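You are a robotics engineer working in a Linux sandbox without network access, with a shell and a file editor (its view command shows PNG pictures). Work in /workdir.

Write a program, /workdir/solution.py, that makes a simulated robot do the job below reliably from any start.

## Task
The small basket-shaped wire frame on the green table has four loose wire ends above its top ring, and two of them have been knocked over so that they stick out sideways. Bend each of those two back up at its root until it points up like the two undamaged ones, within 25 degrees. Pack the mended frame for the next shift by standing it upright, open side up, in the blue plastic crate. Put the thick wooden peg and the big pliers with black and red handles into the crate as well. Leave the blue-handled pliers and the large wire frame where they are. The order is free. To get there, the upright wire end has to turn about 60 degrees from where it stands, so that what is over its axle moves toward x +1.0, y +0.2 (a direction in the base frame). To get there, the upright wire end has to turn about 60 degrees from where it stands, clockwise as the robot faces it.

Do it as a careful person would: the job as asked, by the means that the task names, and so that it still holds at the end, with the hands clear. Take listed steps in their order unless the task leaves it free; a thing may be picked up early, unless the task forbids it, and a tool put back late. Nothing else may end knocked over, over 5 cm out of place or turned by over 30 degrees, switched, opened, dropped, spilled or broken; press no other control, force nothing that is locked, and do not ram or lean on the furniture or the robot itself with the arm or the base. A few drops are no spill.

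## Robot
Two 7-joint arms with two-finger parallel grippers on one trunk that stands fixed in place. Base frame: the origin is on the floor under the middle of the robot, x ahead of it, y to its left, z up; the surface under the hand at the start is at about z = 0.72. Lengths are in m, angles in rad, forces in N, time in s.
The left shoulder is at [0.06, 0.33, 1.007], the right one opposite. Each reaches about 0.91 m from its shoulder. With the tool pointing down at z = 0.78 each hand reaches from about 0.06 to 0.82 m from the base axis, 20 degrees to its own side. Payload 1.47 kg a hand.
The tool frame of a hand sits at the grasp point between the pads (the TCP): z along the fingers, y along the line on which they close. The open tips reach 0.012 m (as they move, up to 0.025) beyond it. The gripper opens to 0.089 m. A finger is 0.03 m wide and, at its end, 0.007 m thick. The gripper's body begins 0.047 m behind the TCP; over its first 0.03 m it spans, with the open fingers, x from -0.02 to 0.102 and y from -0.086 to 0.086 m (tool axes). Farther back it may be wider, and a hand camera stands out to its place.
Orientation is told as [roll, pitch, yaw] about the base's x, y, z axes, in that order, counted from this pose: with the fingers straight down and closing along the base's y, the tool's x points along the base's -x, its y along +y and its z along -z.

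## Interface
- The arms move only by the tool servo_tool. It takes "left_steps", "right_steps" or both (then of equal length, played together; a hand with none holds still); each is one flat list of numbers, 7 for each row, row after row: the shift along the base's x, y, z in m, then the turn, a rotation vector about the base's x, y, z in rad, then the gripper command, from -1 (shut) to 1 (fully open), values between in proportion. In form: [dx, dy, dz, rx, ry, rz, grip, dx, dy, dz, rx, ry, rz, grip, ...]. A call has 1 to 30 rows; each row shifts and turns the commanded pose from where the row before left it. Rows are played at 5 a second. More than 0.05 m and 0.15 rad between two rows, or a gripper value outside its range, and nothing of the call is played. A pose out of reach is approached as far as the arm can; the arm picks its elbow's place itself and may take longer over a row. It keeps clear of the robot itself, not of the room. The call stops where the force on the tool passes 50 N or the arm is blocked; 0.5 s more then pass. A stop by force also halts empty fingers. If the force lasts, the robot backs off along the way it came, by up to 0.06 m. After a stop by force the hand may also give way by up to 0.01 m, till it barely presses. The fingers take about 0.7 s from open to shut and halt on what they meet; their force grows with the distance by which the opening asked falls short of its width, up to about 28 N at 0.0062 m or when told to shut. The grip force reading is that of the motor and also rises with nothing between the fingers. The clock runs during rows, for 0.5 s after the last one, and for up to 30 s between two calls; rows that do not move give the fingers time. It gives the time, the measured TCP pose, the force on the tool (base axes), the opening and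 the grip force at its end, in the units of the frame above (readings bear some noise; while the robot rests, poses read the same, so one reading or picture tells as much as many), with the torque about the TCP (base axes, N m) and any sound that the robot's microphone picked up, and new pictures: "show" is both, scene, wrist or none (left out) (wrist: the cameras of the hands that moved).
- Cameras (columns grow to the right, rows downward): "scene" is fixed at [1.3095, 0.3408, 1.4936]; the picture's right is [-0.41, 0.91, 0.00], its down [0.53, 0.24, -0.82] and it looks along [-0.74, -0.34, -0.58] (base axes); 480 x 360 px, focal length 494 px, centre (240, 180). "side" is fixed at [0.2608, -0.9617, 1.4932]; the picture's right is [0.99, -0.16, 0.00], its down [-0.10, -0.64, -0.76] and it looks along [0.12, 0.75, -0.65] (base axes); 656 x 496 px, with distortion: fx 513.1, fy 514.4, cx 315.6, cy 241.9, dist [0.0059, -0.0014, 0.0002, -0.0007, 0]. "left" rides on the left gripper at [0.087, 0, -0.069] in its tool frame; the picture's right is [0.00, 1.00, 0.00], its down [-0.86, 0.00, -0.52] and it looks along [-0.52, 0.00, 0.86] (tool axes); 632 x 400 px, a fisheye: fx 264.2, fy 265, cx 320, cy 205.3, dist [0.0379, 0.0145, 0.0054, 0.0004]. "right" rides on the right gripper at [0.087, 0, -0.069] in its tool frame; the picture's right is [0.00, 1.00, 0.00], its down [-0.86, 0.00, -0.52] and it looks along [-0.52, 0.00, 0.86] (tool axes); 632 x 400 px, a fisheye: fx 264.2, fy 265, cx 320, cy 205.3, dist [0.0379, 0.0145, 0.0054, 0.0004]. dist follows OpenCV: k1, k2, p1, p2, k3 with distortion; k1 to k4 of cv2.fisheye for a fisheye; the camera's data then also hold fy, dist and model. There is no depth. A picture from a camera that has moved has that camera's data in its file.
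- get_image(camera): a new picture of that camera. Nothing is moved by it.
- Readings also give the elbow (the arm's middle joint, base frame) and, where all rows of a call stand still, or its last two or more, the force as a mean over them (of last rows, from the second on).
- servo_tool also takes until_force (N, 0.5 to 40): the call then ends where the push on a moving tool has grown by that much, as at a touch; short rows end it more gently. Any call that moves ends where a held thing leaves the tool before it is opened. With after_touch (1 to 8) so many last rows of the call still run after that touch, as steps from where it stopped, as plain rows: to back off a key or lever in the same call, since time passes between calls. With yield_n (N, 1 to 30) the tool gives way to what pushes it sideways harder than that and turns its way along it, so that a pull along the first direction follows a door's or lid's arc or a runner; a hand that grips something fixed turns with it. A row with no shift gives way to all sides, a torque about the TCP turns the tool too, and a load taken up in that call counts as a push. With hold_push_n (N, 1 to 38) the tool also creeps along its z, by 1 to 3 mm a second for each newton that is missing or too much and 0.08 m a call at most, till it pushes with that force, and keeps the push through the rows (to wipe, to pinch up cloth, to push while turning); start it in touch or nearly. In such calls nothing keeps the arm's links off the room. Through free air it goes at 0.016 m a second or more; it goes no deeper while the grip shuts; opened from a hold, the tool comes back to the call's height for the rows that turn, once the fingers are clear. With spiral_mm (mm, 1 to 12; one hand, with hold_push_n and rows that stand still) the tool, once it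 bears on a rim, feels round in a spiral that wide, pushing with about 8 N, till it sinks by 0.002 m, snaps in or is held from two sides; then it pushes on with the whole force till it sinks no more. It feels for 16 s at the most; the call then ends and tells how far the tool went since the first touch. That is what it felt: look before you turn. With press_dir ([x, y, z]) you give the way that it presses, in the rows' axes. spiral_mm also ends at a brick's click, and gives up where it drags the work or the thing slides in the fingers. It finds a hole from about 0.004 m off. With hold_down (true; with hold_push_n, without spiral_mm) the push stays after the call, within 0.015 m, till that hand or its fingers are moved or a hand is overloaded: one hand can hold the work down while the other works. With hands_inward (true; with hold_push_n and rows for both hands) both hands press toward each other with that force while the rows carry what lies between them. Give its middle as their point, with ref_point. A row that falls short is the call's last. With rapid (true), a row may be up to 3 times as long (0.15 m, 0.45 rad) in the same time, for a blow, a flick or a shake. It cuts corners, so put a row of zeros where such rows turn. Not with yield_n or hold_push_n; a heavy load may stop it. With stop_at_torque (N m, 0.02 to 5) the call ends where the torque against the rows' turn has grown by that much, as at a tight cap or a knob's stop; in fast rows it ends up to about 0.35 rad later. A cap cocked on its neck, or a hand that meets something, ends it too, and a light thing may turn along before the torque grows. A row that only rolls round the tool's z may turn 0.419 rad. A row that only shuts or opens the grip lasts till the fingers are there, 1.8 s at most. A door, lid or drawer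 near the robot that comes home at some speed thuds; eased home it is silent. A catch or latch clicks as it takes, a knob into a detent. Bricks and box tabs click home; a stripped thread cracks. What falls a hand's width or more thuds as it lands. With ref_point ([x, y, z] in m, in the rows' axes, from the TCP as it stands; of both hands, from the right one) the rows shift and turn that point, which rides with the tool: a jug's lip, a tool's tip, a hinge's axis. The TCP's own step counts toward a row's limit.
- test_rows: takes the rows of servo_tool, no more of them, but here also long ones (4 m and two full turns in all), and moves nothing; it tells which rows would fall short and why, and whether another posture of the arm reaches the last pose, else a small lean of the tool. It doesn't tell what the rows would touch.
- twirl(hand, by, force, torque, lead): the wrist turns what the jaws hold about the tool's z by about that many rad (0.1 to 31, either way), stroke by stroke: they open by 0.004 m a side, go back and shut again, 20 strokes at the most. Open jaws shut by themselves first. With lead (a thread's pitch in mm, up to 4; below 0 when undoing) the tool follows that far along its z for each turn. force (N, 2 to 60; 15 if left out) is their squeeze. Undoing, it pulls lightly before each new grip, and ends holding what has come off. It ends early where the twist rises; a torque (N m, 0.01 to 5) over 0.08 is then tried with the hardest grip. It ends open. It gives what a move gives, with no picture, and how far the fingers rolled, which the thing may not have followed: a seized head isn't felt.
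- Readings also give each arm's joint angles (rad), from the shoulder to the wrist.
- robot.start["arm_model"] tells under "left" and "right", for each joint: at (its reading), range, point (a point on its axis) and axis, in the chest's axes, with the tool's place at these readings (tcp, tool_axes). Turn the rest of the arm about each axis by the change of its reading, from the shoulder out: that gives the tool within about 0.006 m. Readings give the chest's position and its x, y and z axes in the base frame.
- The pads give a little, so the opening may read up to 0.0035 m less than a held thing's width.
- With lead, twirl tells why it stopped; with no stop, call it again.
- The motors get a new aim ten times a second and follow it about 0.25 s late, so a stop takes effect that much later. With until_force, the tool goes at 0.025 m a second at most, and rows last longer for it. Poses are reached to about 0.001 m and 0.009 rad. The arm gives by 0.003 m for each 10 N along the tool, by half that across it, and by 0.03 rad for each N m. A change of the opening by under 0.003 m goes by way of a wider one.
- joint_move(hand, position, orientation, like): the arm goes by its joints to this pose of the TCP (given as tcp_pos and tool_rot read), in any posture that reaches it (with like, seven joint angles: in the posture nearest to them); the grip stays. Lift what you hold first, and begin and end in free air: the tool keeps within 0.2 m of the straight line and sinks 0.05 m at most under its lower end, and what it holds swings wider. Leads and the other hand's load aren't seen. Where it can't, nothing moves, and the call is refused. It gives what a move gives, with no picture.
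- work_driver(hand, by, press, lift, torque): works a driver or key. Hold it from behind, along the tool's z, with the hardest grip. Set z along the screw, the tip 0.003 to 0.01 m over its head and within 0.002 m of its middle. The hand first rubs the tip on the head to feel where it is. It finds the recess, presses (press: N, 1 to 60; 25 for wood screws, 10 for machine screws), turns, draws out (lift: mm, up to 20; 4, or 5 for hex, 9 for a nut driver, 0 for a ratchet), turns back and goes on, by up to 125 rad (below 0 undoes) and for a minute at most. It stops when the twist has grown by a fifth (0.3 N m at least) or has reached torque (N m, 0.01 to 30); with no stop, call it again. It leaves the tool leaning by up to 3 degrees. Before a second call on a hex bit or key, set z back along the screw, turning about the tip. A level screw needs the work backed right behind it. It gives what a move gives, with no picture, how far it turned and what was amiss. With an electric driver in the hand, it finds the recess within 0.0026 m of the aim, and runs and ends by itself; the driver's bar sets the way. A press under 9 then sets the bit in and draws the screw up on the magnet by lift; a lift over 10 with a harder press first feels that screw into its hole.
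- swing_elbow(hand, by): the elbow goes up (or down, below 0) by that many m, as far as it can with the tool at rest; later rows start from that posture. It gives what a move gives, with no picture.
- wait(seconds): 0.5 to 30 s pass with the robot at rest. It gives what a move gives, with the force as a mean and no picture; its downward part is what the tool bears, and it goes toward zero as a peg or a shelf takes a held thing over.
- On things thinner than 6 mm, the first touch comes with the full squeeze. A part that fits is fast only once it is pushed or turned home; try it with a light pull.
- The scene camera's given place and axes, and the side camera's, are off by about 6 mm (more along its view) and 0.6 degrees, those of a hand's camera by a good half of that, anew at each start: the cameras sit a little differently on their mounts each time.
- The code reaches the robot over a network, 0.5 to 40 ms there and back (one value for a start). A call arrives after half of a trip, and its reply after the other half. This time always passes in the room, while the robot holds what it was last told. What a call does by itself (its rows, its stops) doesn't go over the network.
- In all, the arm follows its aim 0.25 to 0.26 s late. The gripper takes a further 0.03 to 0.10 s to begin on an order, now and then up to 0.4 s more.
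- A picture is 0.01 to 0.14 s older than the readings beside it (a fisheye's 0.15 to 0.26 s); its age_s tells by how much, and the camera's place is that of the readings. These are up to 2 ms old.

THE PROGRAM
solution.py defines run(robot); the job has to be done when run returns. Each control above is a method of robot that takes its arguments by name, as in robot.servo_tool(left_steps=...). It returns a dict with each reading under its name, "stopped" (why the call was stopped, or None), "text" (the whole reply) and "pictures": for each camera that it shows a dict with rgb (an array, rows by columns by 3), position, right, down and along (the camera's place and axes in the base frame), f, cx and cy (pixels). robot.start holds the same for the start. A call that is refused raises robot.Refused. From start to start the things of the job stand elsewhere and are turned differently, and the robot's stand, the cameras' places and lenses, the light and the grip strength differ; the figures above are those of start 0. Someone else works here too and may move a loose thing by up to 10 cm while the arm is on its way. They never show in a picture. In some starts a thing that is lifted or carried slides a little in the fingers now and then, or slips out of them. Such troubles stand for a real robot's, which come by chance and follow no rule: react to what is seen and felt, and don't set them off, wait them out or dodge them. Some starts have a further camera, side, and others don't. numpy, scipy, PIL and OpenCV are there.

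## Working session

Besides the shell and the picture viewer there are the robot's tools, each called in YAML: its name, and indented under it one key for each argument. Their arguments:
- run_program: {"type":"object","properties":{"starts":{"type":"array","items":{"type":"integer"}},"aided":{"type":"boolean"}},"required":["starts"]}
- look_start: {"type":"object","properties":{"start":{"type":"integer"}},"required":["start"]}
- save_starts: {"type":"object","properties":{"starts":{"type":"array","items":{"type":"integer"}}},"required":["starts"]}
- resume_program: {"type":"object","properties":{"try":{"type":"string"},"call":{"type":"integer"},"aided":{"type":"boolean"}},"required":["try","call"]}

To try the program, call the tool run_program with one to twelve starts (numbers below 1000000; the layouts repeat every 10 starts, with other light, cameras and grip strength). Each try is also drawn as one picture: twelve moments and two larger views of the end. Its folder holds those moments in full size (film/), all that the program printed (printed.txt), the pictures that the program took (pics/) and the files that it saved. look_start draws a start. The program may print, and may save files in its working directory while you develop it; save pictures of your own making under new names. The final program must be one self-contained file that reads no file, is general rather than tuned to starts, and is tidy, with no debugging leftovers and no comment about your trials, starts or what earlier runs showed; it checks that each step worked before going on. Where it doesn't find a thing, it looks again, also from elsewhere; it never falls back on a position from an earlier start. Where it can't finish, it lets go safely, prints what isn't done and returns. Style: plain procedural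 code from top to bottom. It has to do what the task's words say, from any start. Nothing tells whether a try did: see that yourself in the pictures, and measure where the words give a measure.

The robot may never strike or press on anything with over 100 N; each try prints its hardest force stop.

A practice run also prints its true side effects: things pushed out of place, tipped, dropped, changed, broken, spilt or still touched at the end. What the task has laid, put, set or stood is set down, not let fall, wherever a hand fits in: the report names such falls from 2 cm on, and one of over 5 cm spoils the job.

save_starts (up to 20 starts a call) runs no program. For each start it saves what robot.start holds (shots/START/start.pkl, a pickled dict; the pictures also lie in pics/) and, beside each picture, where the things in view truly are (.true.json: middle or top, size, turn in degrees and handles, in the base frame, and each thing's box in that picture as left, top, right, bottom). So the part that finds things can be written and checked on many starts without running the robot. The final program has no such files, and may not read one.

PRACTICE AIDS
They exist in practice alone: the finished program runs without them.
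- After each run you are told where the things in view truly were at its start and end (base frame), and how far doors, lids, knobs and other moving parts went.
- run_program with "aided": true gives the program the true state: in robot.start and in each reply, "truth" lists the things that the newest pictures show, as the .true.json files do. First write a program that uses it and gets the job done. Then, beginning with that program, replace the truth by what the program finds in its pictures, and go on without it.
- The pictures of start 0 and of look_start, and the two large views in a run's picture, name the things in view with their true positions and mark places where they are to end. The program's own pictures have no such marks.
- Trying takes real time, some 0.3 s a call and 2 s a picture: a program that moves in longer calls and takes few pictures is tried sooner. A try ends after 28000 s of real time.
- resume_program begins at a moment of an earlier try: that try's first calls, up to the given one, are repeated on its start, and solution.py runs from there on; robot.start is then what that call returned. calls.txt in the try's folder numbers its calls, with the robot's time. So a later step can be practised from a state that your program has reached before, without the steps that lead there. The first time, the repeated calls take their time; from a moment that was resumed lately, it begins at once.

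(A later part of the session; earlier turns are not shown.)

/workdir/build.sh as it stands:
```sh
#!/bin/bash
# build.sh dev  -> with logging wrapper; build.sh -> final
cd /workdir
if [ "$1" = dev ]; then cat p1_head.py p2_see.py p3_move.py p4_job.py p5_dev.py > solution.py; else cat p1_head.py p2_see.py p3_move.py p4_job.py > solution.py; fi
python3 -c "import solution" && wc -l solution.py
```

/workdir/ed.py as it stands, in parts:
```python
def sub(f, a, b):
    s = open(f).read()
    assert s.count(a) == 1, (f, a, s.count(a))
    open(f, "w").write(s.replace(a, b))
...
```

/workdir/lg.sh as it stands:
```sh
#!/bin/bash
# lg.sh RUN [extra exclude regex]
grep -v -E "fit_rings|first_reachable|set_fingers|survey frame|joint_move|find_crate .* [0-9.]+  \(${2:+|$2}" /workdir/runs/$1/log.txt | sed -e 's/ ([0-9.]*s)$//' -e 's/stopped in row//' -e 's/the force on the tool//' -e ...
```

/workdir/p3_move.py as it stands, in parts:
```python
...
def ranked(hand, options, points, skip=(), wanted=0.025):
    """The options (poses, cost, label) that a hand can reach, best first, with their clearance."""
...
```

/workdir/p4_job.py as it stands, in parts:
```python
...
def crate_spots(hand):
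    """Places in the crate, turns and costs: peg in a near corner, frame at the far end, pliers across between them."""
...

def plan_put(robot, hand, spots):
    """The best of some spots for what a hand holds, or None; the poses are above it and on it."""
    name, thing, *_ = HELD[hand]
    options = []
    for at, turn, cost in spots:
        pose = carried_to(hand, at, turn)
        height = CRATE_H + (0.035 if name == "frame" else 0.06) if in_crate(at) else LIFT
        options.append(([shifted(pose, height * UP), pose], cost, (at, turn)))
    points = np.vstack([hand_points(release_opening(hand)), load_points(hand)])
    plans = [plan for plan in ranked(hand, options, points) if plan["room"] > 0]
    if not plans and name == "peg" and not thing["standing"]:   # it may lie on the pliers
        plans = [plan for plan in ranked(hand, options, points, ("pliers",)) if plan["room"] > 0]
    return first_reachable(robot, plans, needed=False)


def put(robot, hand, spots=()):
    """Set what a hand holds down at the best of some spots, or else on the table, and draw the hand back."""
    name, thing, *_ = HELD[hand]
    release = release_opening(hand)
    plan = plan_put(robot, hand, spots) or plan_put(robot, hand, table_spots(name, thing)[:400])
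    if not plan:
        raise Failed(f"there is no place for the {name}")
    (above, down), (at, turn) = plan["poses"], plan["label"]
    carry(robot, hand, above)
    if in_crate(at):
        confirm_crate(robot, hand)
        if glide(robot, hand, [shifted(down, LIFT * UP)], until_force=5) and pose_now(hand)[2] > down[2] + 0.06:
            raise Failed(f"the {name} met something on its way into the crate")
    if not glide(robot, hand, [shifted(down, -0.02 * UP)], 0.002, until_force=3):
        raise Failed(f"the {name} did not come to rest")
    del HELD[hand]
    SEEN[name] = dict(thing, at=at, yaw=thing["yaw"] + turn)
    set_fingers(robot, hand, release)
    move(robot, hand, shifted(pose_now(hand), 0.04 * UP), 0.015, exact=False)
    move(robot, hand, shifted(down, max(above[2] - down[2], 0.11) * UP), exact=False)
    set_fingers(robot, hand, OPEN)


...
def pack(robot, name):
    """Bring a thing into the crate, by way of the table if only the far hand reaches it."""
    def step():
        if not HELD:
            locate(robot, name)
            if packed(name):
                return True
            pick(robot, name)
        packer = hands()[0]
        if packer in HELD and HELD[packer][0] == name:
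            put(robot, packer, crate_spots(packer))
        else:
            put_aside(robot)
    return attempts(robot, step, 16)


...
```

```bash
cd /workdir && cat p2_see.py
```

```text
# ---------------------------------------------------------------- cameras

def project(pic, points):
    """Pixel places of points in the base frame."""
    d = np.asarray(points, float) - pic["position"]
    x, y, z = d @ pic["right"], d @ pic["down"], d @ pic["along"]
    if pic.get("model") == "fisheye":
        k, r = pic["dist"], np.hypot(x, y) + 1e-9
        t = np.minimum(np.arctan2(r, z), 1.6)
        s = t * np.polyval([k[3], k[2], k[1], k[0], 1], t * t) / r
    else:
        s = 1 / np.maximum(z, 1e-3)
    return np.stack([pic["cx"] + pic["f"] * x * s, pic["cy"] + pic.get("fy", pic["f"]) * y * s], -1)


def rays(pic, pixels):
    """Unit directions of pixels in the base frame."""
    x = (pixels[..., 0] - pic["cx"]) / pic["f"]
    y = (pixels[..., 1] - pic["cy"]) / pic.get("fy", pic["f"])
    z = np.ones_like(x)
    if pic.get("model") == "fisheye":
        k, r = pic["dist"], np.hypot(x, y) + 1e-9
        t = r
        for _ in range(8):
            t = r / np.polyval([k[3], k[2], k[1], k[0], 1], t * t)
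        x, y, z = x / r * np.sin(t), y / r * np.sin(t), np.cos(t)
    d = x[..., None] * pic["right"] + y[..., None] * pic["down"] + z[..., None] * pic["along"]
    return d / np.linalg.norm(d, axis=-1, keepdims=True)


def sample(image, pixels):
    """Image values at pixel places, zero outside the picture."""
    flat = pixels.reshape(-1, 2).astype(np.float32)
    grid = np.pad(flat, ((0, -len(flat) % 512), (0, 0))).reshape(-1, 512, 2)
    values = cv2.remap(image, grid, None, cv2.INTER_LINEAR)
    return values.reshape((-1,) + image.shape[2:])[:len(flat)].reshape(pixels.shape[:-1] + image.shape[2:])


def plane(centre, half, step, z):
    """A level grid of points around a centre; rows run along x."""
    half = np.broadcast_to(half, 2)
    xs, ys = (centre[i] + step * np.arange(-round(half[i] / step), round(half[i] / step) + 1) for i in (0, 1))
    return np.stack(np.broadcast_arrays(xs[:, None], ys[None, :], z), -1)


def ramp(value, low, high):
    return np.clip((value - low) / (high - low), 0, 1).astype(np.float32)


def hand_boxes(opening):
    """Boxes (lower corner, upper corner) that hold the hand, in its tool frame."""
    half, knuckle = opening / 2, 0.058 + 0.03 * np.sqrt(opening / 0.089)
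    tip = 0.025 - 0.013 * (opening / 0.089) ** 2
    return np.array([
        [[-0.016, half, -0.022], [0.016, half + 0.012, tip]],
        [[-0.016, -half - 0.012, -0.022], [0.016, -half, tip]],
        [[-0.016, half, -0.047], [0.016, half + 0.028, -0.018]],
        [[-0.016, -half - 0.028, -0.047], [0.016, -half, -0.018]],
        [[-0.016, -knuckle, -0.085], [0.016, knuckle, -0.047]],
        [[-0.036, -0.053, -0.16], [0.036, 0.053, -0.047]],
        [[-0.06, -0.02, -0.118], [-0.036, 0.02, -0.076]],
        [[0.07, -0.015, -0.1], [0.106, 0.015, -0.06]],
        [[0.036, -0.007, -0.125], [0.075, 0.007, -0.088]],
        [[-0.05, -0.055, -0.3], [0.05, 0.055, -0.16]]])


def prepare(pic, place, axes, opening):
    """Add colour layers and a wire filter to the picture of a hand that has this place, axes and opening."""
    pic = dict(pic)
    rgb = cv2.GaussianBlur(pic["rgb"].astype(np.float32), (0, 0), 0.6)
    r, g, b = np.moveaxis(rgb + 4, -1, 0)
    valid = (cv2.GaussianBlur(rgb.max(2), (0, 0), 1.5) > 8).astype(np.uint8)
    grid = np.stack(np.meshgrid(*[np.linspace(0, 1, 4)] * 3), -1).reshape(-1, 3)
    for low, high in hand_boxes(opening)[:4]:
        finger = project(pic, place + (low + grid * (high - low)) @ axes.T)
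        cv2.fillConvexPoly(valid, cv2.convexHull(finger.astype(np.int32)), 0)
    valid[int(0.86 * len(valid)):] = 0
    valid = cv2.erode(valid, np.ones((9, 9), np.uint8))
    pic["valid"] = valid = valid.astype(np.float32)
    pic["green"] = ramp(g / np.maximum(r, b), 1.1, 1.45) * valid
    pic["blue"] = ramp(b / r, 1.3, 1.5) * ramp(b / g, 1.08, 1.22) * valid
    pic["red"] = ramp(r / np.maximum(g, b), 1.4, 1.8) * valid
    pic["wood"] = ramp(r / g, 0.98, 1.1) * ramp(r / g, 1.7, 1.55) * ramp(g / b, 1.12, 1.22) * ramp(r, 40, 55) * valid
    pic["dark"] = ramp(g / np.maximum(r, b), 1.45, 1.1) * ramp(g, 150, 110) * (1 - pic["blue"]) * valid
    high, low = rgb.max(2), rgb.min(2)
    colour = 0.5 * np.log(high - low + 10) + (high - low) / (high + 12)
    for layer, image in (("grey wire", colour), ("dark wire", 1.5 * np.log(high + 10))):
        pic[layer] = np.stack([ndimage.gaussian_filter(image, 1.3, order) * valid * 1.3 ** 2
                               for order in ((0, 2), (1, 1), (2, 0))], -1)
    xx, xy, yy = np.moveaxis(pic["grey wire"], -1, 0)
    pic["ridge"] = np.maximum((xx + yy) / 2 + np.hypot((xx - yy) / 2, xy), 0)
    return pic


def wire_along(pic, points, directions, layer="grey wire"):
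    """How much the picture shows a thin wire through these points in these directions (-0.3 to 1)."""
    at = project(pic, points)
    t = project(pic, points + 0.001 * directions) - at
    t /= np.linalg.norm(t, axis=-1, keepdims=True) + 1e-9
    xx, xy, yy = np.moveaxis(sample(pic[layer], at), -1, 0)
    across = t[..., 1] ** 2 * xx - 2 * t[..., 0] * t[..., 1] * xy + t[..., 0] ** 2 * yy
    lengthwise = xx + yy - across
    return np.maximum(np.tanh((across - 0.7 * np.abs(lengthwise)) / 0.05), -0.3)


def climb(score, start, steps):
    """Local maximum of score near start, and its value."""
    start, steps = np.asarray(start, float), np.asarray(steps, float)
    simplex = np.vstack([np.zeros(len(start)), np.eye(len(start))])
    best = optimize.minimize(lambda v: -score(start + v * steps), simplex[0], method="Nelder-Mead",
                             options={"initial_simplex": simplex, "xatol": 0.05, "fatol": 1.0, "maxfev": 200})
    return start + best.x * steps, -best.fun


# ---------------------------------------------------------------- the small frame

def ring_score(pic, feet, count):
    """Mean wire response along the rings, as far as they are in view, for frames that stand at these feet."""
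    a = circle(count)
    points = np.asarray(feet)[..., None, None, :] + np.array([r * heading(a) + h * UP for r, h in RINGS])
    shown = sample(pic["valid"], project(pic, points)).mean((-1, -2))
    return wire_along(pic, points, heading(a + np.pi / 2)).mean((-1, -2)) / np.maximum(shown, 0.6)


def fit_rings(pic, feet):
    """The small frame, standing upright close to one of these feet."""
    fits = []
    for foot in feet:
        view = foot + 0.05 * UP - pic["position"]
        tries = (foot + plane((0, 0), 0.006, 0.002, 0)[:, :, None]
                 + np.linspace(-0.012, 0.012, 7)[:, None] * view / np.linalg.norm(view)).reshape(-1, 3)
        scores = ring_score(pic, tries, 48)
        fits.append((scores.max(), *tries[scores.argmax()]))
    foot, score = climb(lambda f: ring_score(pic, f, 96), max(fits)[1:], [0.0015] * 3)
    return {"at": np.array([foot[0], foot[1], feet[0][2]]), "foot": foot, "score": score}


def find_rings(pic, centre, half, floor):
    """The small frame standing upright at this floor height, found by its three rings."""
    step = 0.0025
    grid = plane(centre, np.add(half, 0.09), step, floor)
    ridge = np.tanh(pic["ridge"] / 0.05)
    radius = np.linalg.norm(plane((0, 0), 0.1, step, 0), axis=-1)
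    total = 0
    for r, h in RINGS:
        band, wide = (np.exp(-0.5 * ((radius - r) / s) ** 2) for s in (0.002, 0.007))
        kernel = band / band.sum() - wide / wide.sum()
        total = total + cv2.filter2D(sample(ridge, project(pic, grid + h * UP)), -1, kernel)
    total[np.any(np.abs(grid[..., :2] - centre[:2]) > half, -1)] = -1
    peaks = np.argwhere(total == ndimage.maximum_filter(total, 7))
    return fit_rings(pic, grid[tuple(peaks[np.argsort(-total[tuple(peaks.T)])[:6]].T)])


def end_direction(azimuth, lean):
    lean = np.asarray(lean, float)[..., None]
    return heading(azimuth) * np.sin(lean) + UP * np.cos(lean)


def rib_points(azimuths):
    heights = np.linspace(0.006, RING_H - 0.004, 20)
    radii = np.interp(heights, [h for _, h in RINGS[::-1]], [r for r, _ in RINGS[::-1]])
    return heading(azimuths)[:, None] * radii[:, None] + heights[:, None] * UP


def end_scores(pic, foot, azimuths, leans, rib):
    """Evidence for a wire end at each azimuth and lean; what rings, ribs or fingers cover counts little."""
    unclear = (1 - pic["valid"]).astype(np.float32)
    wires = [r * heading(np.linspace(0, 2 * np.pi, 49)) + h * UP for r, h in RINGS] + list(rib_points(rib + circle(8)))
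    cv2.polylines(unclear, [np.round(project(pic, foot + w)).astype(np.int32) for w in wires], False, 1, 3)
    directions = end_direction(azimuths[:, None], leans[None, :])[:, :, None]
    points = (foot + RING_R * heading(azimuths)[:, None, None] + RING_H * UP
              + directions * np.linspace(0.008, 0.07, 24)[:, None])
    clear = sample(1 - unclear, project(pic, points))
    wire = np.maximum(*(wire_along(pic, points, directions, layer) for layer in ("grey wire", "dark wire")))
    return (clear * wire + 0.2 * (1 - clear)).mean(-1)


def find_ends(views):
    """Azimuth of a wire end, the outward leans of all four in turn, and how sure the least sure of them is.

    views are pairs of a picture and the frame's foot in it.
    """
    azimuths, leans = circle(360), np.radians(np.arange(-36, 101, 2))
    ribs = rib_points(azimuths)
    rib_score = sum(wire_along(pic, foot + ribs, np.gradient(ribs, axis=1) / 0.004).mean(-1) for pic, foot in views)
    rib = azimuths[rib_score.reshape(8, -1).mean(0).argmax()]
    around = (rib + circle(8)[:, None] + np.radians([-1, 0, 1])).ravel()
    score = np.mean([end_scores(pic, foot, around, leans, rib).reshape(8, 3, -1).max(1) for pic, foot in views], 0)
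    first = int(score[1::2].max(1).sum() > score[::2].max(1).sum())
    found, sure = [], []
    for row in score[first::2]:
        rival = np.abs(leans - leans[row.argmax()]) > 0.25 + 0.3 * abs(leans[row.argmax()])
        found.append(np.average(leans[~rival], weights=np.exp(row[~rival] / 0.03)))
        sure.append(row.max() - row[rival].max())
    return rib + first * np.pi / 4, np.array(found), min(sure)


# ---------------------------------------------------------------- the other things

def pliers_shape():
    """Points (towards the head, across) of the pliers' red parts, dark parts and surroundings."""
    u, v = plane((0, 0), (0.124, 0.048), 0.002, 0)[..., :2].reshape(-1, 2).T
    middle = np.interp(u, [-0.096, -0.07, -0.04, -0.01, 0.012, 0.028], [0.02, 0.0245, 0.0245, 0.021, 0.016, 0.0115])
    handle = np.hypot(np.abs(v) - middle, u - np.clip(u, -0.096, 0.028)) - 0.008
    head = np.maximum(np.abs(v) - np.interp(u, [0.08, 0.105], [0.015, 0.005]), np.abs(u - 0.068) - 0.037)
    outside = np.minimum(handle, head)
    collar = np.abs(u - 0.012) < 0.019
    inlay = (np.abs(u + 0.064) < 0.026) & (np.abs(v) > 0.022)
    points = np.stack([u, v], -1)
    return (points[(handle < 0) & collar], points[(outside < 0) & ~collar & ~inlay],
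            points[(outside > 0) & (outside < 0.008)])


def opened(points, spread):
    """Where points of the shut pliers go when these open by an angle."""
    u, v = np.moveaxis(np.subtract(points, (PIVOT, 0)), -1, 0)
    a = np.sign(u * v) * spread / 2
    return np.stack([PIVOT + u * np.cos(a) - v * np.sin(a), u * np.sin(a) + v * np.cos(a)], -1)


def laid(points, place, yaw):
    """Flat points (along, across) laid out at a place and turned by yaw."""
    points = np.asarray(points, float)
    return place + points[..., :1] * heading(yaw) + points[..., 1:2] * heading(yaw + np.pi / 2)


def find_pliers(pic, centre, half, floor):
    """The red and black pliers lying at this floor height; the yaw points to their head."""
    step, z = 0.004, floor + 0.011
    layers, shape = (pic["red"], pic["dark"], np.maximum(pic["green"], pic["blue"])), pliers_shape()
    grid = plane(centre, np.add(half, 0.13), step, z)
    pixels = project(pic, grid)
    flat = [sample(layer, pixels) for layer in layers]
    edges = step * np.arange(-33.5, 34)
    fits = []
    for yaw, spread in itertools.product(circle(60), (0, 0.17, 0.34, 0.5)):
        total = 1
        for image, points in zip(flat, shape):
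            kernel = np.histogram2d(*laid(opened(points, spread), 0, yaw)[:, :2].T, bins=edges)[0] / len(points)
            total = total * cv2.filter2D(image, -1, kernel, borderType=cv2.BORDER_CONSTANT)
        total[np.any(np.abs(grid[..., :2] - centre[:2]) > half, -1)] = 0
        fits.append((total.max(), *grid.reshape(-1, 3)[total.argmax(), :2], yaw, spread))

    def score(v):
        return np.prod([sample(layer, project(pic, laid(opened(points, v[3]), (v[0], v[1], z), v[2]))).mean()
                        for layer, points in zip(layers, shape)]) ** (1 / 3)

    (x, y, yaw, spread), best = climb(score, max(fits)[1:], [0.003, 0.003, 0.04, 0.05])
    return {"at": np.array([x, y, floor]), "yaw": yaw, "spread": max(spread, 0), "score": best}


def pliers_shown(pic, pliers):
    """How much of the pliers shows where they were measured to be, as far as the fingers leave them in view."""
    body = opened(np.vstack(pliers_shape()[:2]), pliers["spread"])
    pixels = project(pic, laid(body, pliers["at"] + 0.011 * UP, pliers["yaw"]))
    return sample(np.maximum(pic["red"], pic["dark"]), pixels).sum() / (sample(pic["valid"], pixels).sum() + 1)


def peg_points(at, yaw=None):
    """The rims of a peg that stands at a place, or lies there along yaw."""
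    rim = PEG_R * heading(circle(20))
    if yaw is None:
        return np.vstack([at + rim, at + rim + PEG_H * UP])
    rim = at + (PEG_R + rim[:, :1]) * UP + rim[:, 1:2] * heading(yaw + np.pi / 2)
    return np.vstack([rim + side * PEG_H / 2 * heading(yaw) for side in (-1, 1)])


def on_level(pic, pixels, z):
    """Where the rays of pixels meet a level plane."""
    d = rays(pic, np.asarray(pixels, float))
    return pic["position"] + d * ((z - pic["position"][2]) / np.minimum(d[..., 2:], -0.05))


def find_peg(pic, centre, half, floor):
    """The peg, standing or lying at this floor height, found by its outline."""
    mask = cv2.morphologyEx((pic["wood"] > 0.5).astype(np.uint8), cv2.MORPH_CLOSE, np.ones((5, 5), np.uint8))
    count, labels, stats, middles = cv2.connectedComponentsWithStats(
        cv2.morphologyEx(mask, cv2.MORPH_OPEN, np.ones((5, 5), np.uint8)))
    ground, best = np.maximum(pic["green"], pic["blue"]), {"score": 0}
    for i in range(1, count):
        guess = on_level(pic, middles[i], floor + 0.04)
        if stats[i, cv2.CC_STAT_AREA] < 100 or np.any(np.abs(guess[:2] - centre[:2]) > np.add(half, 0.04)):
            continue
        blob = (labels == i).astype(np.uint8)
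        band = (cv2.dilate(blob, np.ones((13, 13))) > cv2.dilate(blob, np.ones((5, 5)))) & (pic["valid"] > 0)
        if ground[band].sum() < 0.25 * band.sum():
            continue
        hull = cv2.convexHull(cv2.findNonZero(blob)).astype(np.float32)
        area = cv2.contourArea(hull)

        def overlap(v):
            model = project(pic, peg_points(np.array([v[0], v[1], floor]), *v[2:]))
            model = cv2.convexHull(model.astype(np.float32))
            shared = cv2.intersectConvexConvex(model, hull)[0]
            return shared / (area + cv2.contourArea(model) - shared)

        middle = cv2.minAreaRect(hull)[0]
        standing = on_level(pic, middle, floor + PEG_H / 2)[:2]
        lying = max(((*on_level(pic, middle, floor + PEG_R)[:2], yaw) for yaw in circle(24)[:12]), key=overlap)
        for start in (standing, lying):
            fit, score = climb(overlap, start, [0.005, 0.005, 0.15][:len(start)])
            if score > best["score"]:
                best = {"at": np.array([fit[0], fit[1], floor]), "yaw": fit[2] if len(fit) > 2 else 0.0,
                        "standing": len(fit) == 2, "score": score}
    return best


def find_crate(pic, near=None):
    """The crate, from its outline; near is where it was seen before, if only that is to be checked."""
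    mask = cv2.morphologyEx((pic["blue"] > 0.5).astype(np.uint8), cv2.MORPH_CLOSE, np.ones((5, 5), np.uint8))
    contours = cv2.findContours(mask, cv2.RETR_EXTERNAL, cv2.CHAIN_APPROX_NONE)[0]
    if not contours:
        return {"score": 0}
    filled = cv2.fillConvexPoly(np.zeros_like(mask), cv2.convexHull(max(contours, key=cv2.contourArea)), 1)
    pixels = np.argwhere(pic["valid"][::3, ::3] > 0)[:, ::-1] * 3
    inside, d = filled[pixels[:, 1], pixels[:, 0]] > 0, rays(pic, pixels.astype(float))
    if inside.sum() < 300:
        return {"score": 0}
    size = np.array([*CRATE_HALF, CRATE_H / 2])

    def overlap(v):
        axes = turned(v[2] * UP)
        eye, way = (pic["position"] - (v[0], v[1], TABLE + CRATE_H / 2)) @ axes, d @ axes + 1e-9
        first, second = (-size - eye) / way, (size - eye) / way
        hit = ramp(np.maximum(first, second).min(1) - np.minimum(first, second).max(1), -0.004, 0.004)
        shared = hit[inside].sum()
        return shared / (hit.sum() + inside.sum() - shared)

    if near:
        return dict(near, score=overlap([*near["at"][:2], near["yaw"]]))
    x, y, _ = on_level(pic, pixels[inside].mean(0), TABLE + 0.13)
    fit = max((climb(overlap, (x, y, yaw), [0.03, 0.03, 0.2]) for yaw in (0, np.pi / 2)), key=lambda f: f[1])[0]
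    fit, score = climb(overlap, fit, [0.004, 0.004, 0.02])
    return {"at": np.array([fit[0], fit[1], TABLE]), "yaw": wrap(2 * fit[2]) / 2, "score": score}


def find_big_frame(pic):
    """The large frame, taken as a ball full of wires."""
    density = cv2.GaussianBlur(ramp(pic["ridge"], 0.03, 0.1) * (1 - pic["blue"]), (0, 0), 5)
    pixels = np.argwhere(pic["valid"][::6, ::6] > 0)[:, ::-1] * 6
    wires, d = np.minimum(density[pixels[:, 1], pixels[:, 0]], 0.3) - 0.15, rays(pic, pixels.astype(float))

    def filled(v):
        way = np.array([v[0], v[1], TABLE + BIG_H / 2]) - pic["position"]
        miss = np.sqrt(np.maximum(way @ way - np.maximum(d @ way, 0) ** 2, 0))
        inside, band = ramp(miss, 0.205, 0.185), ramp(miss, 0.26, 0.24)
        return (wires @ inside / (inside.sum() + 50) - wires @ (band - inside) / ((band - inside).sum() + 50)) / 0.3

    start = max(plane((0.65, -0.4), (0.25, 0.4), 0.04, 0).reshape(-1, 3)[:, :2], key=filled)
    (x, y), score = climb(filled, start, [0.02, 0.02])
    return {"at": np.array([x, y, TABLE]), "score": score}
```

```bash
cd /workdir && for r in runs/02[1-6]_start*; do echo $r; grep -A3 "pick peg left" $r/log.txt | grep first_reach | cut -c1-170; done; cat dev.py; cat t15.py
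```

```text
runs/021_start0
[414] #218 first_reachable left [0.56 0.28 0.83 3.14 0.01 0.  ] room 0.009 merit 0.019 of 85 (0.0s)
runs/021_start2
[316] #179 first_reachable left [ 0.5   0.28  0.83  3.17 -0.01  0.21] room 0.021 merit 0.028 of 87 (0.0s)
runs/021_start3
[384] #221 first_reachable left [ 0.46  0.26  0.83  3.17 -0.01 -0.  ] room 0.009 merit 0.019 of 87 (0.0s)
runs/021_start4
[327] #191 first_reachable left [0.46 0.28 0.82 3.14 0.   0.21] room 0.022 merit 0.029 of 86 (0.0s)
runs/021_start6
[287] #179 first_reachable left [ 0.45  0.31  0.83  3.17 -0.01 -0.  ] room 0.010 merit 0.021 of 61 (0.0s)
runs/021_start9
[400] #218 first_reachable left [ 0.5   0.27  0.83  3.19  0.   -0.  ] room 0.010 merit 0.019 of 87 (0.0s)
runs/022_start0
runs/023_start11
[1032] #645 first_reachable left [ 0.56  0.33  0.83  1.57 -0.52  0.  ] room 0.003 merit 0.006 of 36 (0.0s)
[1068] #670 first_reachable left [ 0.55  0.38  0.83  3.14 -0.    0.2 ] room 0.020 merit 0.028 of 79 (0.0s)
runs/023_start12
[849] #507 first_reachable left [0.5  0.28 0.83 3.14 0.   0.2 ] room 0.019 merit 0.028 of 76 (0.0s)
runs/023_start13
[428] #284 first_reachable left [ 0.45  0.33  0.83  3.14 -0.01  0.2 ] room 0.021 merit 0.028 of 88 (0.0s)
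runs/023_start15
[69] #44 first_reachable left [0.58 0.29 0.83 3.03 0.   0.  ] room 0.010 merit 0.019 of 400 (0.0s)
runs/023_start16
[339] #221 first_reachable left [0.45 0.32 0.83 3.13 0.   0.  ] room 0.009 merit 0.019 of 106 (0.0s)
runs/023_start17
[458] #269 first_reachable left [ 0.51  0.27  0.82  1.58 -0.52 -0.01] room 0.002 merit 0.006 of 33 (0.0s)
runs/023_start18
[422] #256 first_reachable left [ 0.45  0.28  0.83  3.15  0.   -0.  ] room 0.010 merit 0.020 of 87 (0.0s)
runs/023_start19
[446] #258 first_reachable left [ 0.5   0.27  0.83  3.15 -0.   -0.01] room 0.009 merit 0.019 of 90 (0.0s)
runs/023_start30
[433] #250 first_reachable left [0.55 0.22 0.82 3.14 0.   0.  ] room 0.008 merit 0.018 of 97 (0.0s)
runs/023_start6
[371] #249 first_reachable left [0.45 0.39 0.82 3.15 0.   0.  ] room 0.009 merit 0.019 of 86 (0.0s)
[398] #268 first_reachable left [ 0.45  0.33  0.83  3.15  0.   -0.  ] room 0.011 merit 0.020 of 87 (0.0s)
runs/024_start12
runs/025_start12
runs/026_start11
[383] #227 first_reachable left [ 0.56  0.3   0.83  1.57 -0.52  0.  ]  room 0.001 spare 0.140 merit 0.001 of 16 (0.0s)
runs/026_start12
[351] #222 first_reachable left [ 0.5   0.29  0.83  3.14 -0.    0.2 ]  room 0.021 spare 0.132 merit 0.028 of 82 (0.0s)
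import pickle, time, glob, json
exec(open('/workdir/p1_head.py').read()); exec(open('/workdir/p2_see.py').read())
def data(s):
    D=pickle.load(open(f'/workdir/runs/006_start{s}/pics.pkl','rb'))
    D['pics']=[prepare(p,*p['pose'],0.089) for p in D['pics']]
    return D
exec(open('/workdir/p3_move.py').read()); exec(open('/workdir/p4_job.py').read())
np.set_printoptions(suppress=True,linewidth=200)
def runpics(run):
    P=pickle.load(open(glob.glob(f'/workdir/runs/{run}/pics.pkl')[0],'rb'))
    for p in P: p['rgb']=cv2.imdecode(p['rgb'],1)
    return {p['n']:p for p in P}
def prep(p): return prepare(p,*p['pose'])
def sheet(ims,cols=3,scale=1.0,labels=None):
    ims=[cv2.resize(np.ascontiguousarray(i[:,:,::-1]),(632,400)) for i in ims]
    for i,l in zip(ims,labels or []): cv2.putText(i,str(l),(4,20),0,0.7,(0,255,255),2)
    while len(ims)%cols: ims.append(np.zeros_like(ims[0]))
    cv2.imwrite('/workdir/v/m.png',cv2.resize(np.vstack([np.hstack(ims[i:i+cols]) for i in range(0,len(ims),cols)]),None,fx=scale,fy=scale,interpolation=cv2.INTER_AREA))
def true_leans(p, frame):
    """leans (deg) of the ends in the order of frame['yaw'], from the truth of one picture (nan if not listed)"""
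    T={t['name']:t for t in p['truth']}
    out=np.full(4,np.nan)
    c=frame['at']
    for t in p['truth']:
        if t['name'] in('upright wire end','upright wire end middle','upright wire end tip'):
            pv=np.array(t['pivot'])-c; ce=np.array(t['centre'])-c
            i=int(np.round((np.arctan2(pv[1],pv[0])-frame['yaw'])/(np.pi/2)))%4
            if t['name']=='upright wire end': out[i]=3.5-t['now']
            elif np.isnan(out[i]):
                d=ce-pv; out[i]=np.degrees(np.arctan2(d@heading(frame['yaw']+i*np.pi/2),d[2]))
    return out
exec(open('/workdir/dev.py').read())
import sys
class Fake:
    def test_rows(s,**k): return {}
def use(*a): pass
def setup(s):
    D=data(s)
    for st in (NOW,ASKED,SEEN,HELD,CLOTH): st.clear()
    NOW.update(pickle.load(open('/workdir/shots/0/start.pkl','rb'))); ASKED.update(left=OPEN,right=OPEN)
    CLOTH["grid"] = plane(MIDDLE, EXTENT, CELL, TABLE); CLOTH["votes"] = np.zeros(CLOTH["grid"].shape[:2])
    P=D['pics']; tag=lambda t:[p for p in P if p['tag']==t]
    SEEN['crate']=find_crate(tag('crate')[0]); SEEN['big frame']=find_big_frame(P[0])
    for n in FINDERS:
        p=tag(n)[0]; SEEN[n]=find(n,p,np.array([*p['pose'][0][:2],TABLE]),0.25)
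    f=SEEN['frame']; f['yaw'],f['leans'],f['sure']=find_ends([(p,fit_rings(p,[f['at']])['foot']) for p in tag('frame')[:2]])
    for pic in P[:2]+tag('frame')[:2]+tag('peg')[:1]+tag('pliers')[:1]:
        pixels = project(pic, CLOTH["grid"])
        green, shown = (ndimage.minimum_filter(sample(layer, pixels), 5) > 0.5 for layer in (pic["green"] * (ndimage.maximum_filter(pic["ridge"], 3) < 0.06), pic["valid"]))
        CLOTH["votes"] += (green - 0.3 * shown) / np.sum((CLOTH["grid"] - pic["position"]) ** 2, -1)
    for n in FINDERS: CLOTH["votes"][gap(CLOTH["grid"], set(SEEN) - {n}) < 0.035] = 1000

def goto(hand,p):
    NOW[hand+'_tcp_pos']=list(p[:3]); POSE[hand]=np.array(p)
POSE={}
def pose_now(h): return POSE[h].copy()
WAY=[]
def glide(robot,hand,poses,*a,**k):
    WAY.append((hand,poses_along(pose_now(hand),poses,0.02))); goto(hand,poses[-1])
def set_fingers(robot,h,*o): ASKED[h]=o[-1]
def confirm_crate(*a): pass
def fake_pick(n):
    pl=plan_grasp(Fake(),n); h=pl['hand']; on=pl['poses'][-1]
    HELD[h]=n,SEEN.pop(n),on,{'ring':.004,'straight':.04,'aslant':.04,'neck':.04,'both handles':.061,'one handle':.018}[pl['label']]; goto(h,shifted(on,LIFT*UP)); ASKED[h]=0
    return h,f" | {n[:3]} {h[0]} {pl['label'][:3]} {pl['room']:.3f}"
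_fr=first_reachable
def first_reachable(robot,plans,needed=True):
    LASTP[0]=_fr(robot,plans,needed); return LASTP[0]
LASTP=[None]
def fake_put(h,spots,draw):
    n=HELD[h][0]; WAY.clear(); t=time.time(); g=glide
    def gl(robot,hand,poses,*a,**k):
        g(robot,hand,poses); return 'touch' if k.get('until_force')==3 else None
    globals()['glide']=gl
    put(Fake(),h,spots); globals()['glide']=g
    pts=np.vstack([w for _,w in WAY[:-3]]); z0=pts[0,2]
    for q in pts: draw([q[:3]],(0,200,0) if q[2]<z0+.02 else (255,0,255))
    draw(outline(n,SEEN[n]),(0,0,255) if n!='frame' else (0,255,255))
    at=SEEN[n]['at']; r=f" > {'C'+str(np.round(crate_place(at),2)) if in_crate(at) else np.round(at[:2],2)} r{LASTP[0]['room']:.3f} zmax {pts[:,2].max()-z0+LIFT:.2f} turn {abs(pts[-1,3]-pts[0,3]):.1f} {time.time()-t:.0f}s"
    return r
if __name__=='__main__':
  ims=[]
  for s in map(int,sys.argv[1:]):
    setup(20+s); POSE.update(left=make_pose((.3,.56,1.12),1.4),right=make_pose((.3,-.56,1.12),-1.4))
    im=np.repeat((np.minimum(bare_room()/0.01,1)*160).astype(np.uint8)[...,None],3,-1); im=cv2.resize(im,None,fx=2,fy=2,interpolation=0)
    def draw(pts,c):
        for q in pts: cv2.circle(im,tuple(np.round((q-CLOTH['grid'][0,0])[[1,0]]/CELL*2).astype(int)),1,c,-1)
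    for n in FINDERS: draw(outline(n,SEEN[n]),(255,255,255))
    msg=f'L{s%10}'
    try:
      def pick(robot,n):
        global msg; msg+=fake_pick(n)[1]
      def locate(*a): pass
      _put=put
      def put(robot,h,spots):
        global msg; globals()['put']=_put; msg+=fake_put(h,spots,draw)
      sp=peg_crowds_relay()
      put=_put
      for n in ('peg','pliers','mend','frame') if sp else ('pliers','mend','frame','peg'):
        if n=='mend':
            b=bent_ends(10); t=time.time(); sp=bending_spots(b); msg+=f"\n   spots {len(sp)} {time.time()-t:.0f}s"
            h,m=fake_pick('frame'); msg+=m+fake_put(h,sp,draw); msg+=' '+str([[(p['hand'][0],int(np.degrees(p['label'][0])),round(p['room'],3),round(p['spare'],3)) for p in sorted(stroke_plans('left',i)+stroke_plans('right',i),key=lambda p:-p['merit'])[:1]] for i in b]).replace('np.float64',''); SEEN['frame']['leans']=np.full(4,UPRIGHT); msg+='\n  '; continue
        while not in_crate(SEEN[n]['at']):
            h,m=fake_pick(n); msg+=m+fake_put(h,crate_spots(h) if h=='left' else table_spots(*HELD[h][:2])[:400],draw)
    except Failed as e: msg+=f' FAILED {e}'
    print(msg); ims.append(im[::-1,::-1][:260,90:540])
  while len(ims)%3: ims.append(ims[0]*0)
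  cv2.imwrite('v/m.png',np.vstack([np.hstack(ims[i:i+3]) for i in range(0,len(ims),3)]))grep: runs/022_start0/log.txt: No such file or directory
grep: runs/024_start12/log.txt: No such file or directory
grep: runs/025_start12/log.txt: No such file or directory
```

```bash
cd /workdir && for n in frame pliers; do echo $n; for r in runs/02[136]_start*; do grep -A3 "pick $n left" $r/log.txt | grep first_reach | sed 's/.*left//' | awk '{print}' | grep -E "^ \[ ?0\.[4-8][0-9]? +0\.[2-4]" | sed 's/.*room//' | awk '{printf "%s ", $1}'; done; echo; done; W=200 ./lg.sh 026_start12 'confirm|find_crate|pliers_shown|set_fingers' | grep -E "frame|bend" | head -30; grep "first_reach.*\[.*\] \[" runs/026_start1[12]/log.txt | cut -c1-200; cat ed.py
```

```text
frame
0.026 0.026 0.026 0.026 0.025 0.025 0.026 0.026 0.026 0.020 0.026 0.026 0.025 0.025 0.025 0.026 0.026 0.026 
pliers
0.014 0.014 0.014 0.014 0.014 0.014 0.014 0.014 0.014 0.014 0.011 0.014 0.014 0.014 0.014 0.014 0.014 0.014 0.014 0.014 0.025 
[40] #25 locate frame [0.59 0. 0.72] yaw 13 sc 0.93 leans [ 4 66 65 4] sure 0.29
[138] #87 locate frame [0.59 0. 0.72] yaw 13 sc 0.94 leans [ 4 67 65 4] sure 0.22
[138] #87 bending_spots 12 [(array([ 0.45, -0.18, 0.72]), (-0.698131700797731), (0.021830100428368637))]
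[156] #99 pick frame left w 0.0039 gf 18.6 F [-0.6, 0.4, -0.8] M [-0.08, 0.06, 0.0]
[183] #115 locate frame [ 0.453 -0.177 ] yaw 63 sc 0.95 leans [64 64 4 5] sure 0.48
[201] #128 bend 1
[215] #136 locate frame [ 0.451 -0.179 ] yaw 64 sc 0.88 leans [65 4 4 4] sure 0.28
[231] #149 bend 0
[256] #164 locate frame [ 0.452 -0.177 ] yaw 63 sc 0.87 leans [ 2 -2 4 5] sure 0.19
[278] #177 locate frame [ 0.453 -0.177 ] yaw 63 sc 0.88 leans [ 2 -2 4 4] sure 0.17
[292] #188 pick frame left w 0.0054 gf 19.0 F [-0.8, 0.0, -0.5] M [0.06, 0.04, 0.0]
[331] #208 locate frame [0.701 0.298 0.733] yaw 46 sc 0.85 leans [4 2 4 3] sure 0.26
[414] #258 locate frame [0.701 0.298 0.733] yaw 46 sc 0.92 leans [4 2 4 4] sure 0.12
runs/026_start11/log.txt:[205] #122 first_reachable left [ 0.5  -0.05  0.94  3.84 -0.01 -0.01] [90.  0.] room 0.052 spare 0.085 merit 0.019 of 7 (0.0s)
runs/026_start11/log.txt:[238] #145 first_reachable left [ 0.57 -0.05  0.92  2.92 -0.14 -0.59] [-52.  35.] room 0.018 spare 0.069 merit 0.012 of 1 (0.0s)
runs/026_start12/log.txt:[183] #116 first_reachable left [ 0.41 -0.12  0.92  3.58 -0.26  0.55] [52. 35.] room 0.025 spare 0.041 merit 0.015 of 2 (0.0s)
runs/026_start12/log.txt:[215] #137 first_reachable left [ 0.45 -0.11  0.92  3.35  0.12 -0.59] [-52.  35.] room 0.019 spare 0.109 merit 0.015 of 3 (0.0s)
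def sub(f, a, b):
    s = open(f).read()
    assert s.count(a) == 1, (f, a, s.count(a))
    open(f, "w").write(s.replace(a, b))
def between(f, a, b, new):
    s = open(f).read()
    i = s.index(a); j = s.index(b, i)
    open(f, "w").write(s[:i] + new + s[j:])
```

```bash
cd /workdir && cp p4_job.py bak/p4_job_026.py && python3 - <<'E'
from ed import *
f='p4_job.py'
sub(f,'''def plan_put(robot, hand, spots):
    """The best of some spots for what a hand holds, or None; the poses are above it and on it."""''','''def plan_put(robot, hand, spots, room=0.0):
    """The best of some spots with so much room for what a hand holds, or None; the poses are above it and on it."""''')
sub(f,'''    plans = [plan for plan in ranked(hand, options, points) if plan["room"] > 0]
    if not plans and name == "peg" and not thing["standing"]:   # it may lie on the pliers
        plans = [plan for plan in ranked(hand, options, points, ("pliers",)) if plan["room"] > 0]
''','''    plans = [plan for plan in ranked(hand, options, points) if plan["room"] > room]
    if not plans and name == "peg" and not thing["standing"]:   # it may lie on the pliers
        plans = [plan for plan in ranked(hand, options, points, ("pliers",)) if plan["room"] > room]
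''')
sub(f,'def put(robot, hand, spots=()):','def put(robot, hand, spots=(), room=0.0):')
sub(f,'plan = plan_put(robot, hand, spots) or','plan = plan_put(robot, hand, spots, room) or')
sub(f,'''    """Bring a thing into the crate, by way of the table if only the far hand reaches it."""
    def step():''','''    """Bring a thing into the crate; by way of the table if only the far hand reaches it, or for a better grip."""
    rooms = itertools.chain([0.007, 0.007, 0.003], itertools.repeat(0.0))

    def step():''')
sub(f,'put(robot, packer, crate_spots(packer))','put(robot, packer, crate_spots(packer), next(rooms))')
E
./build.sh dev
```

```text
1420 solution.py
```

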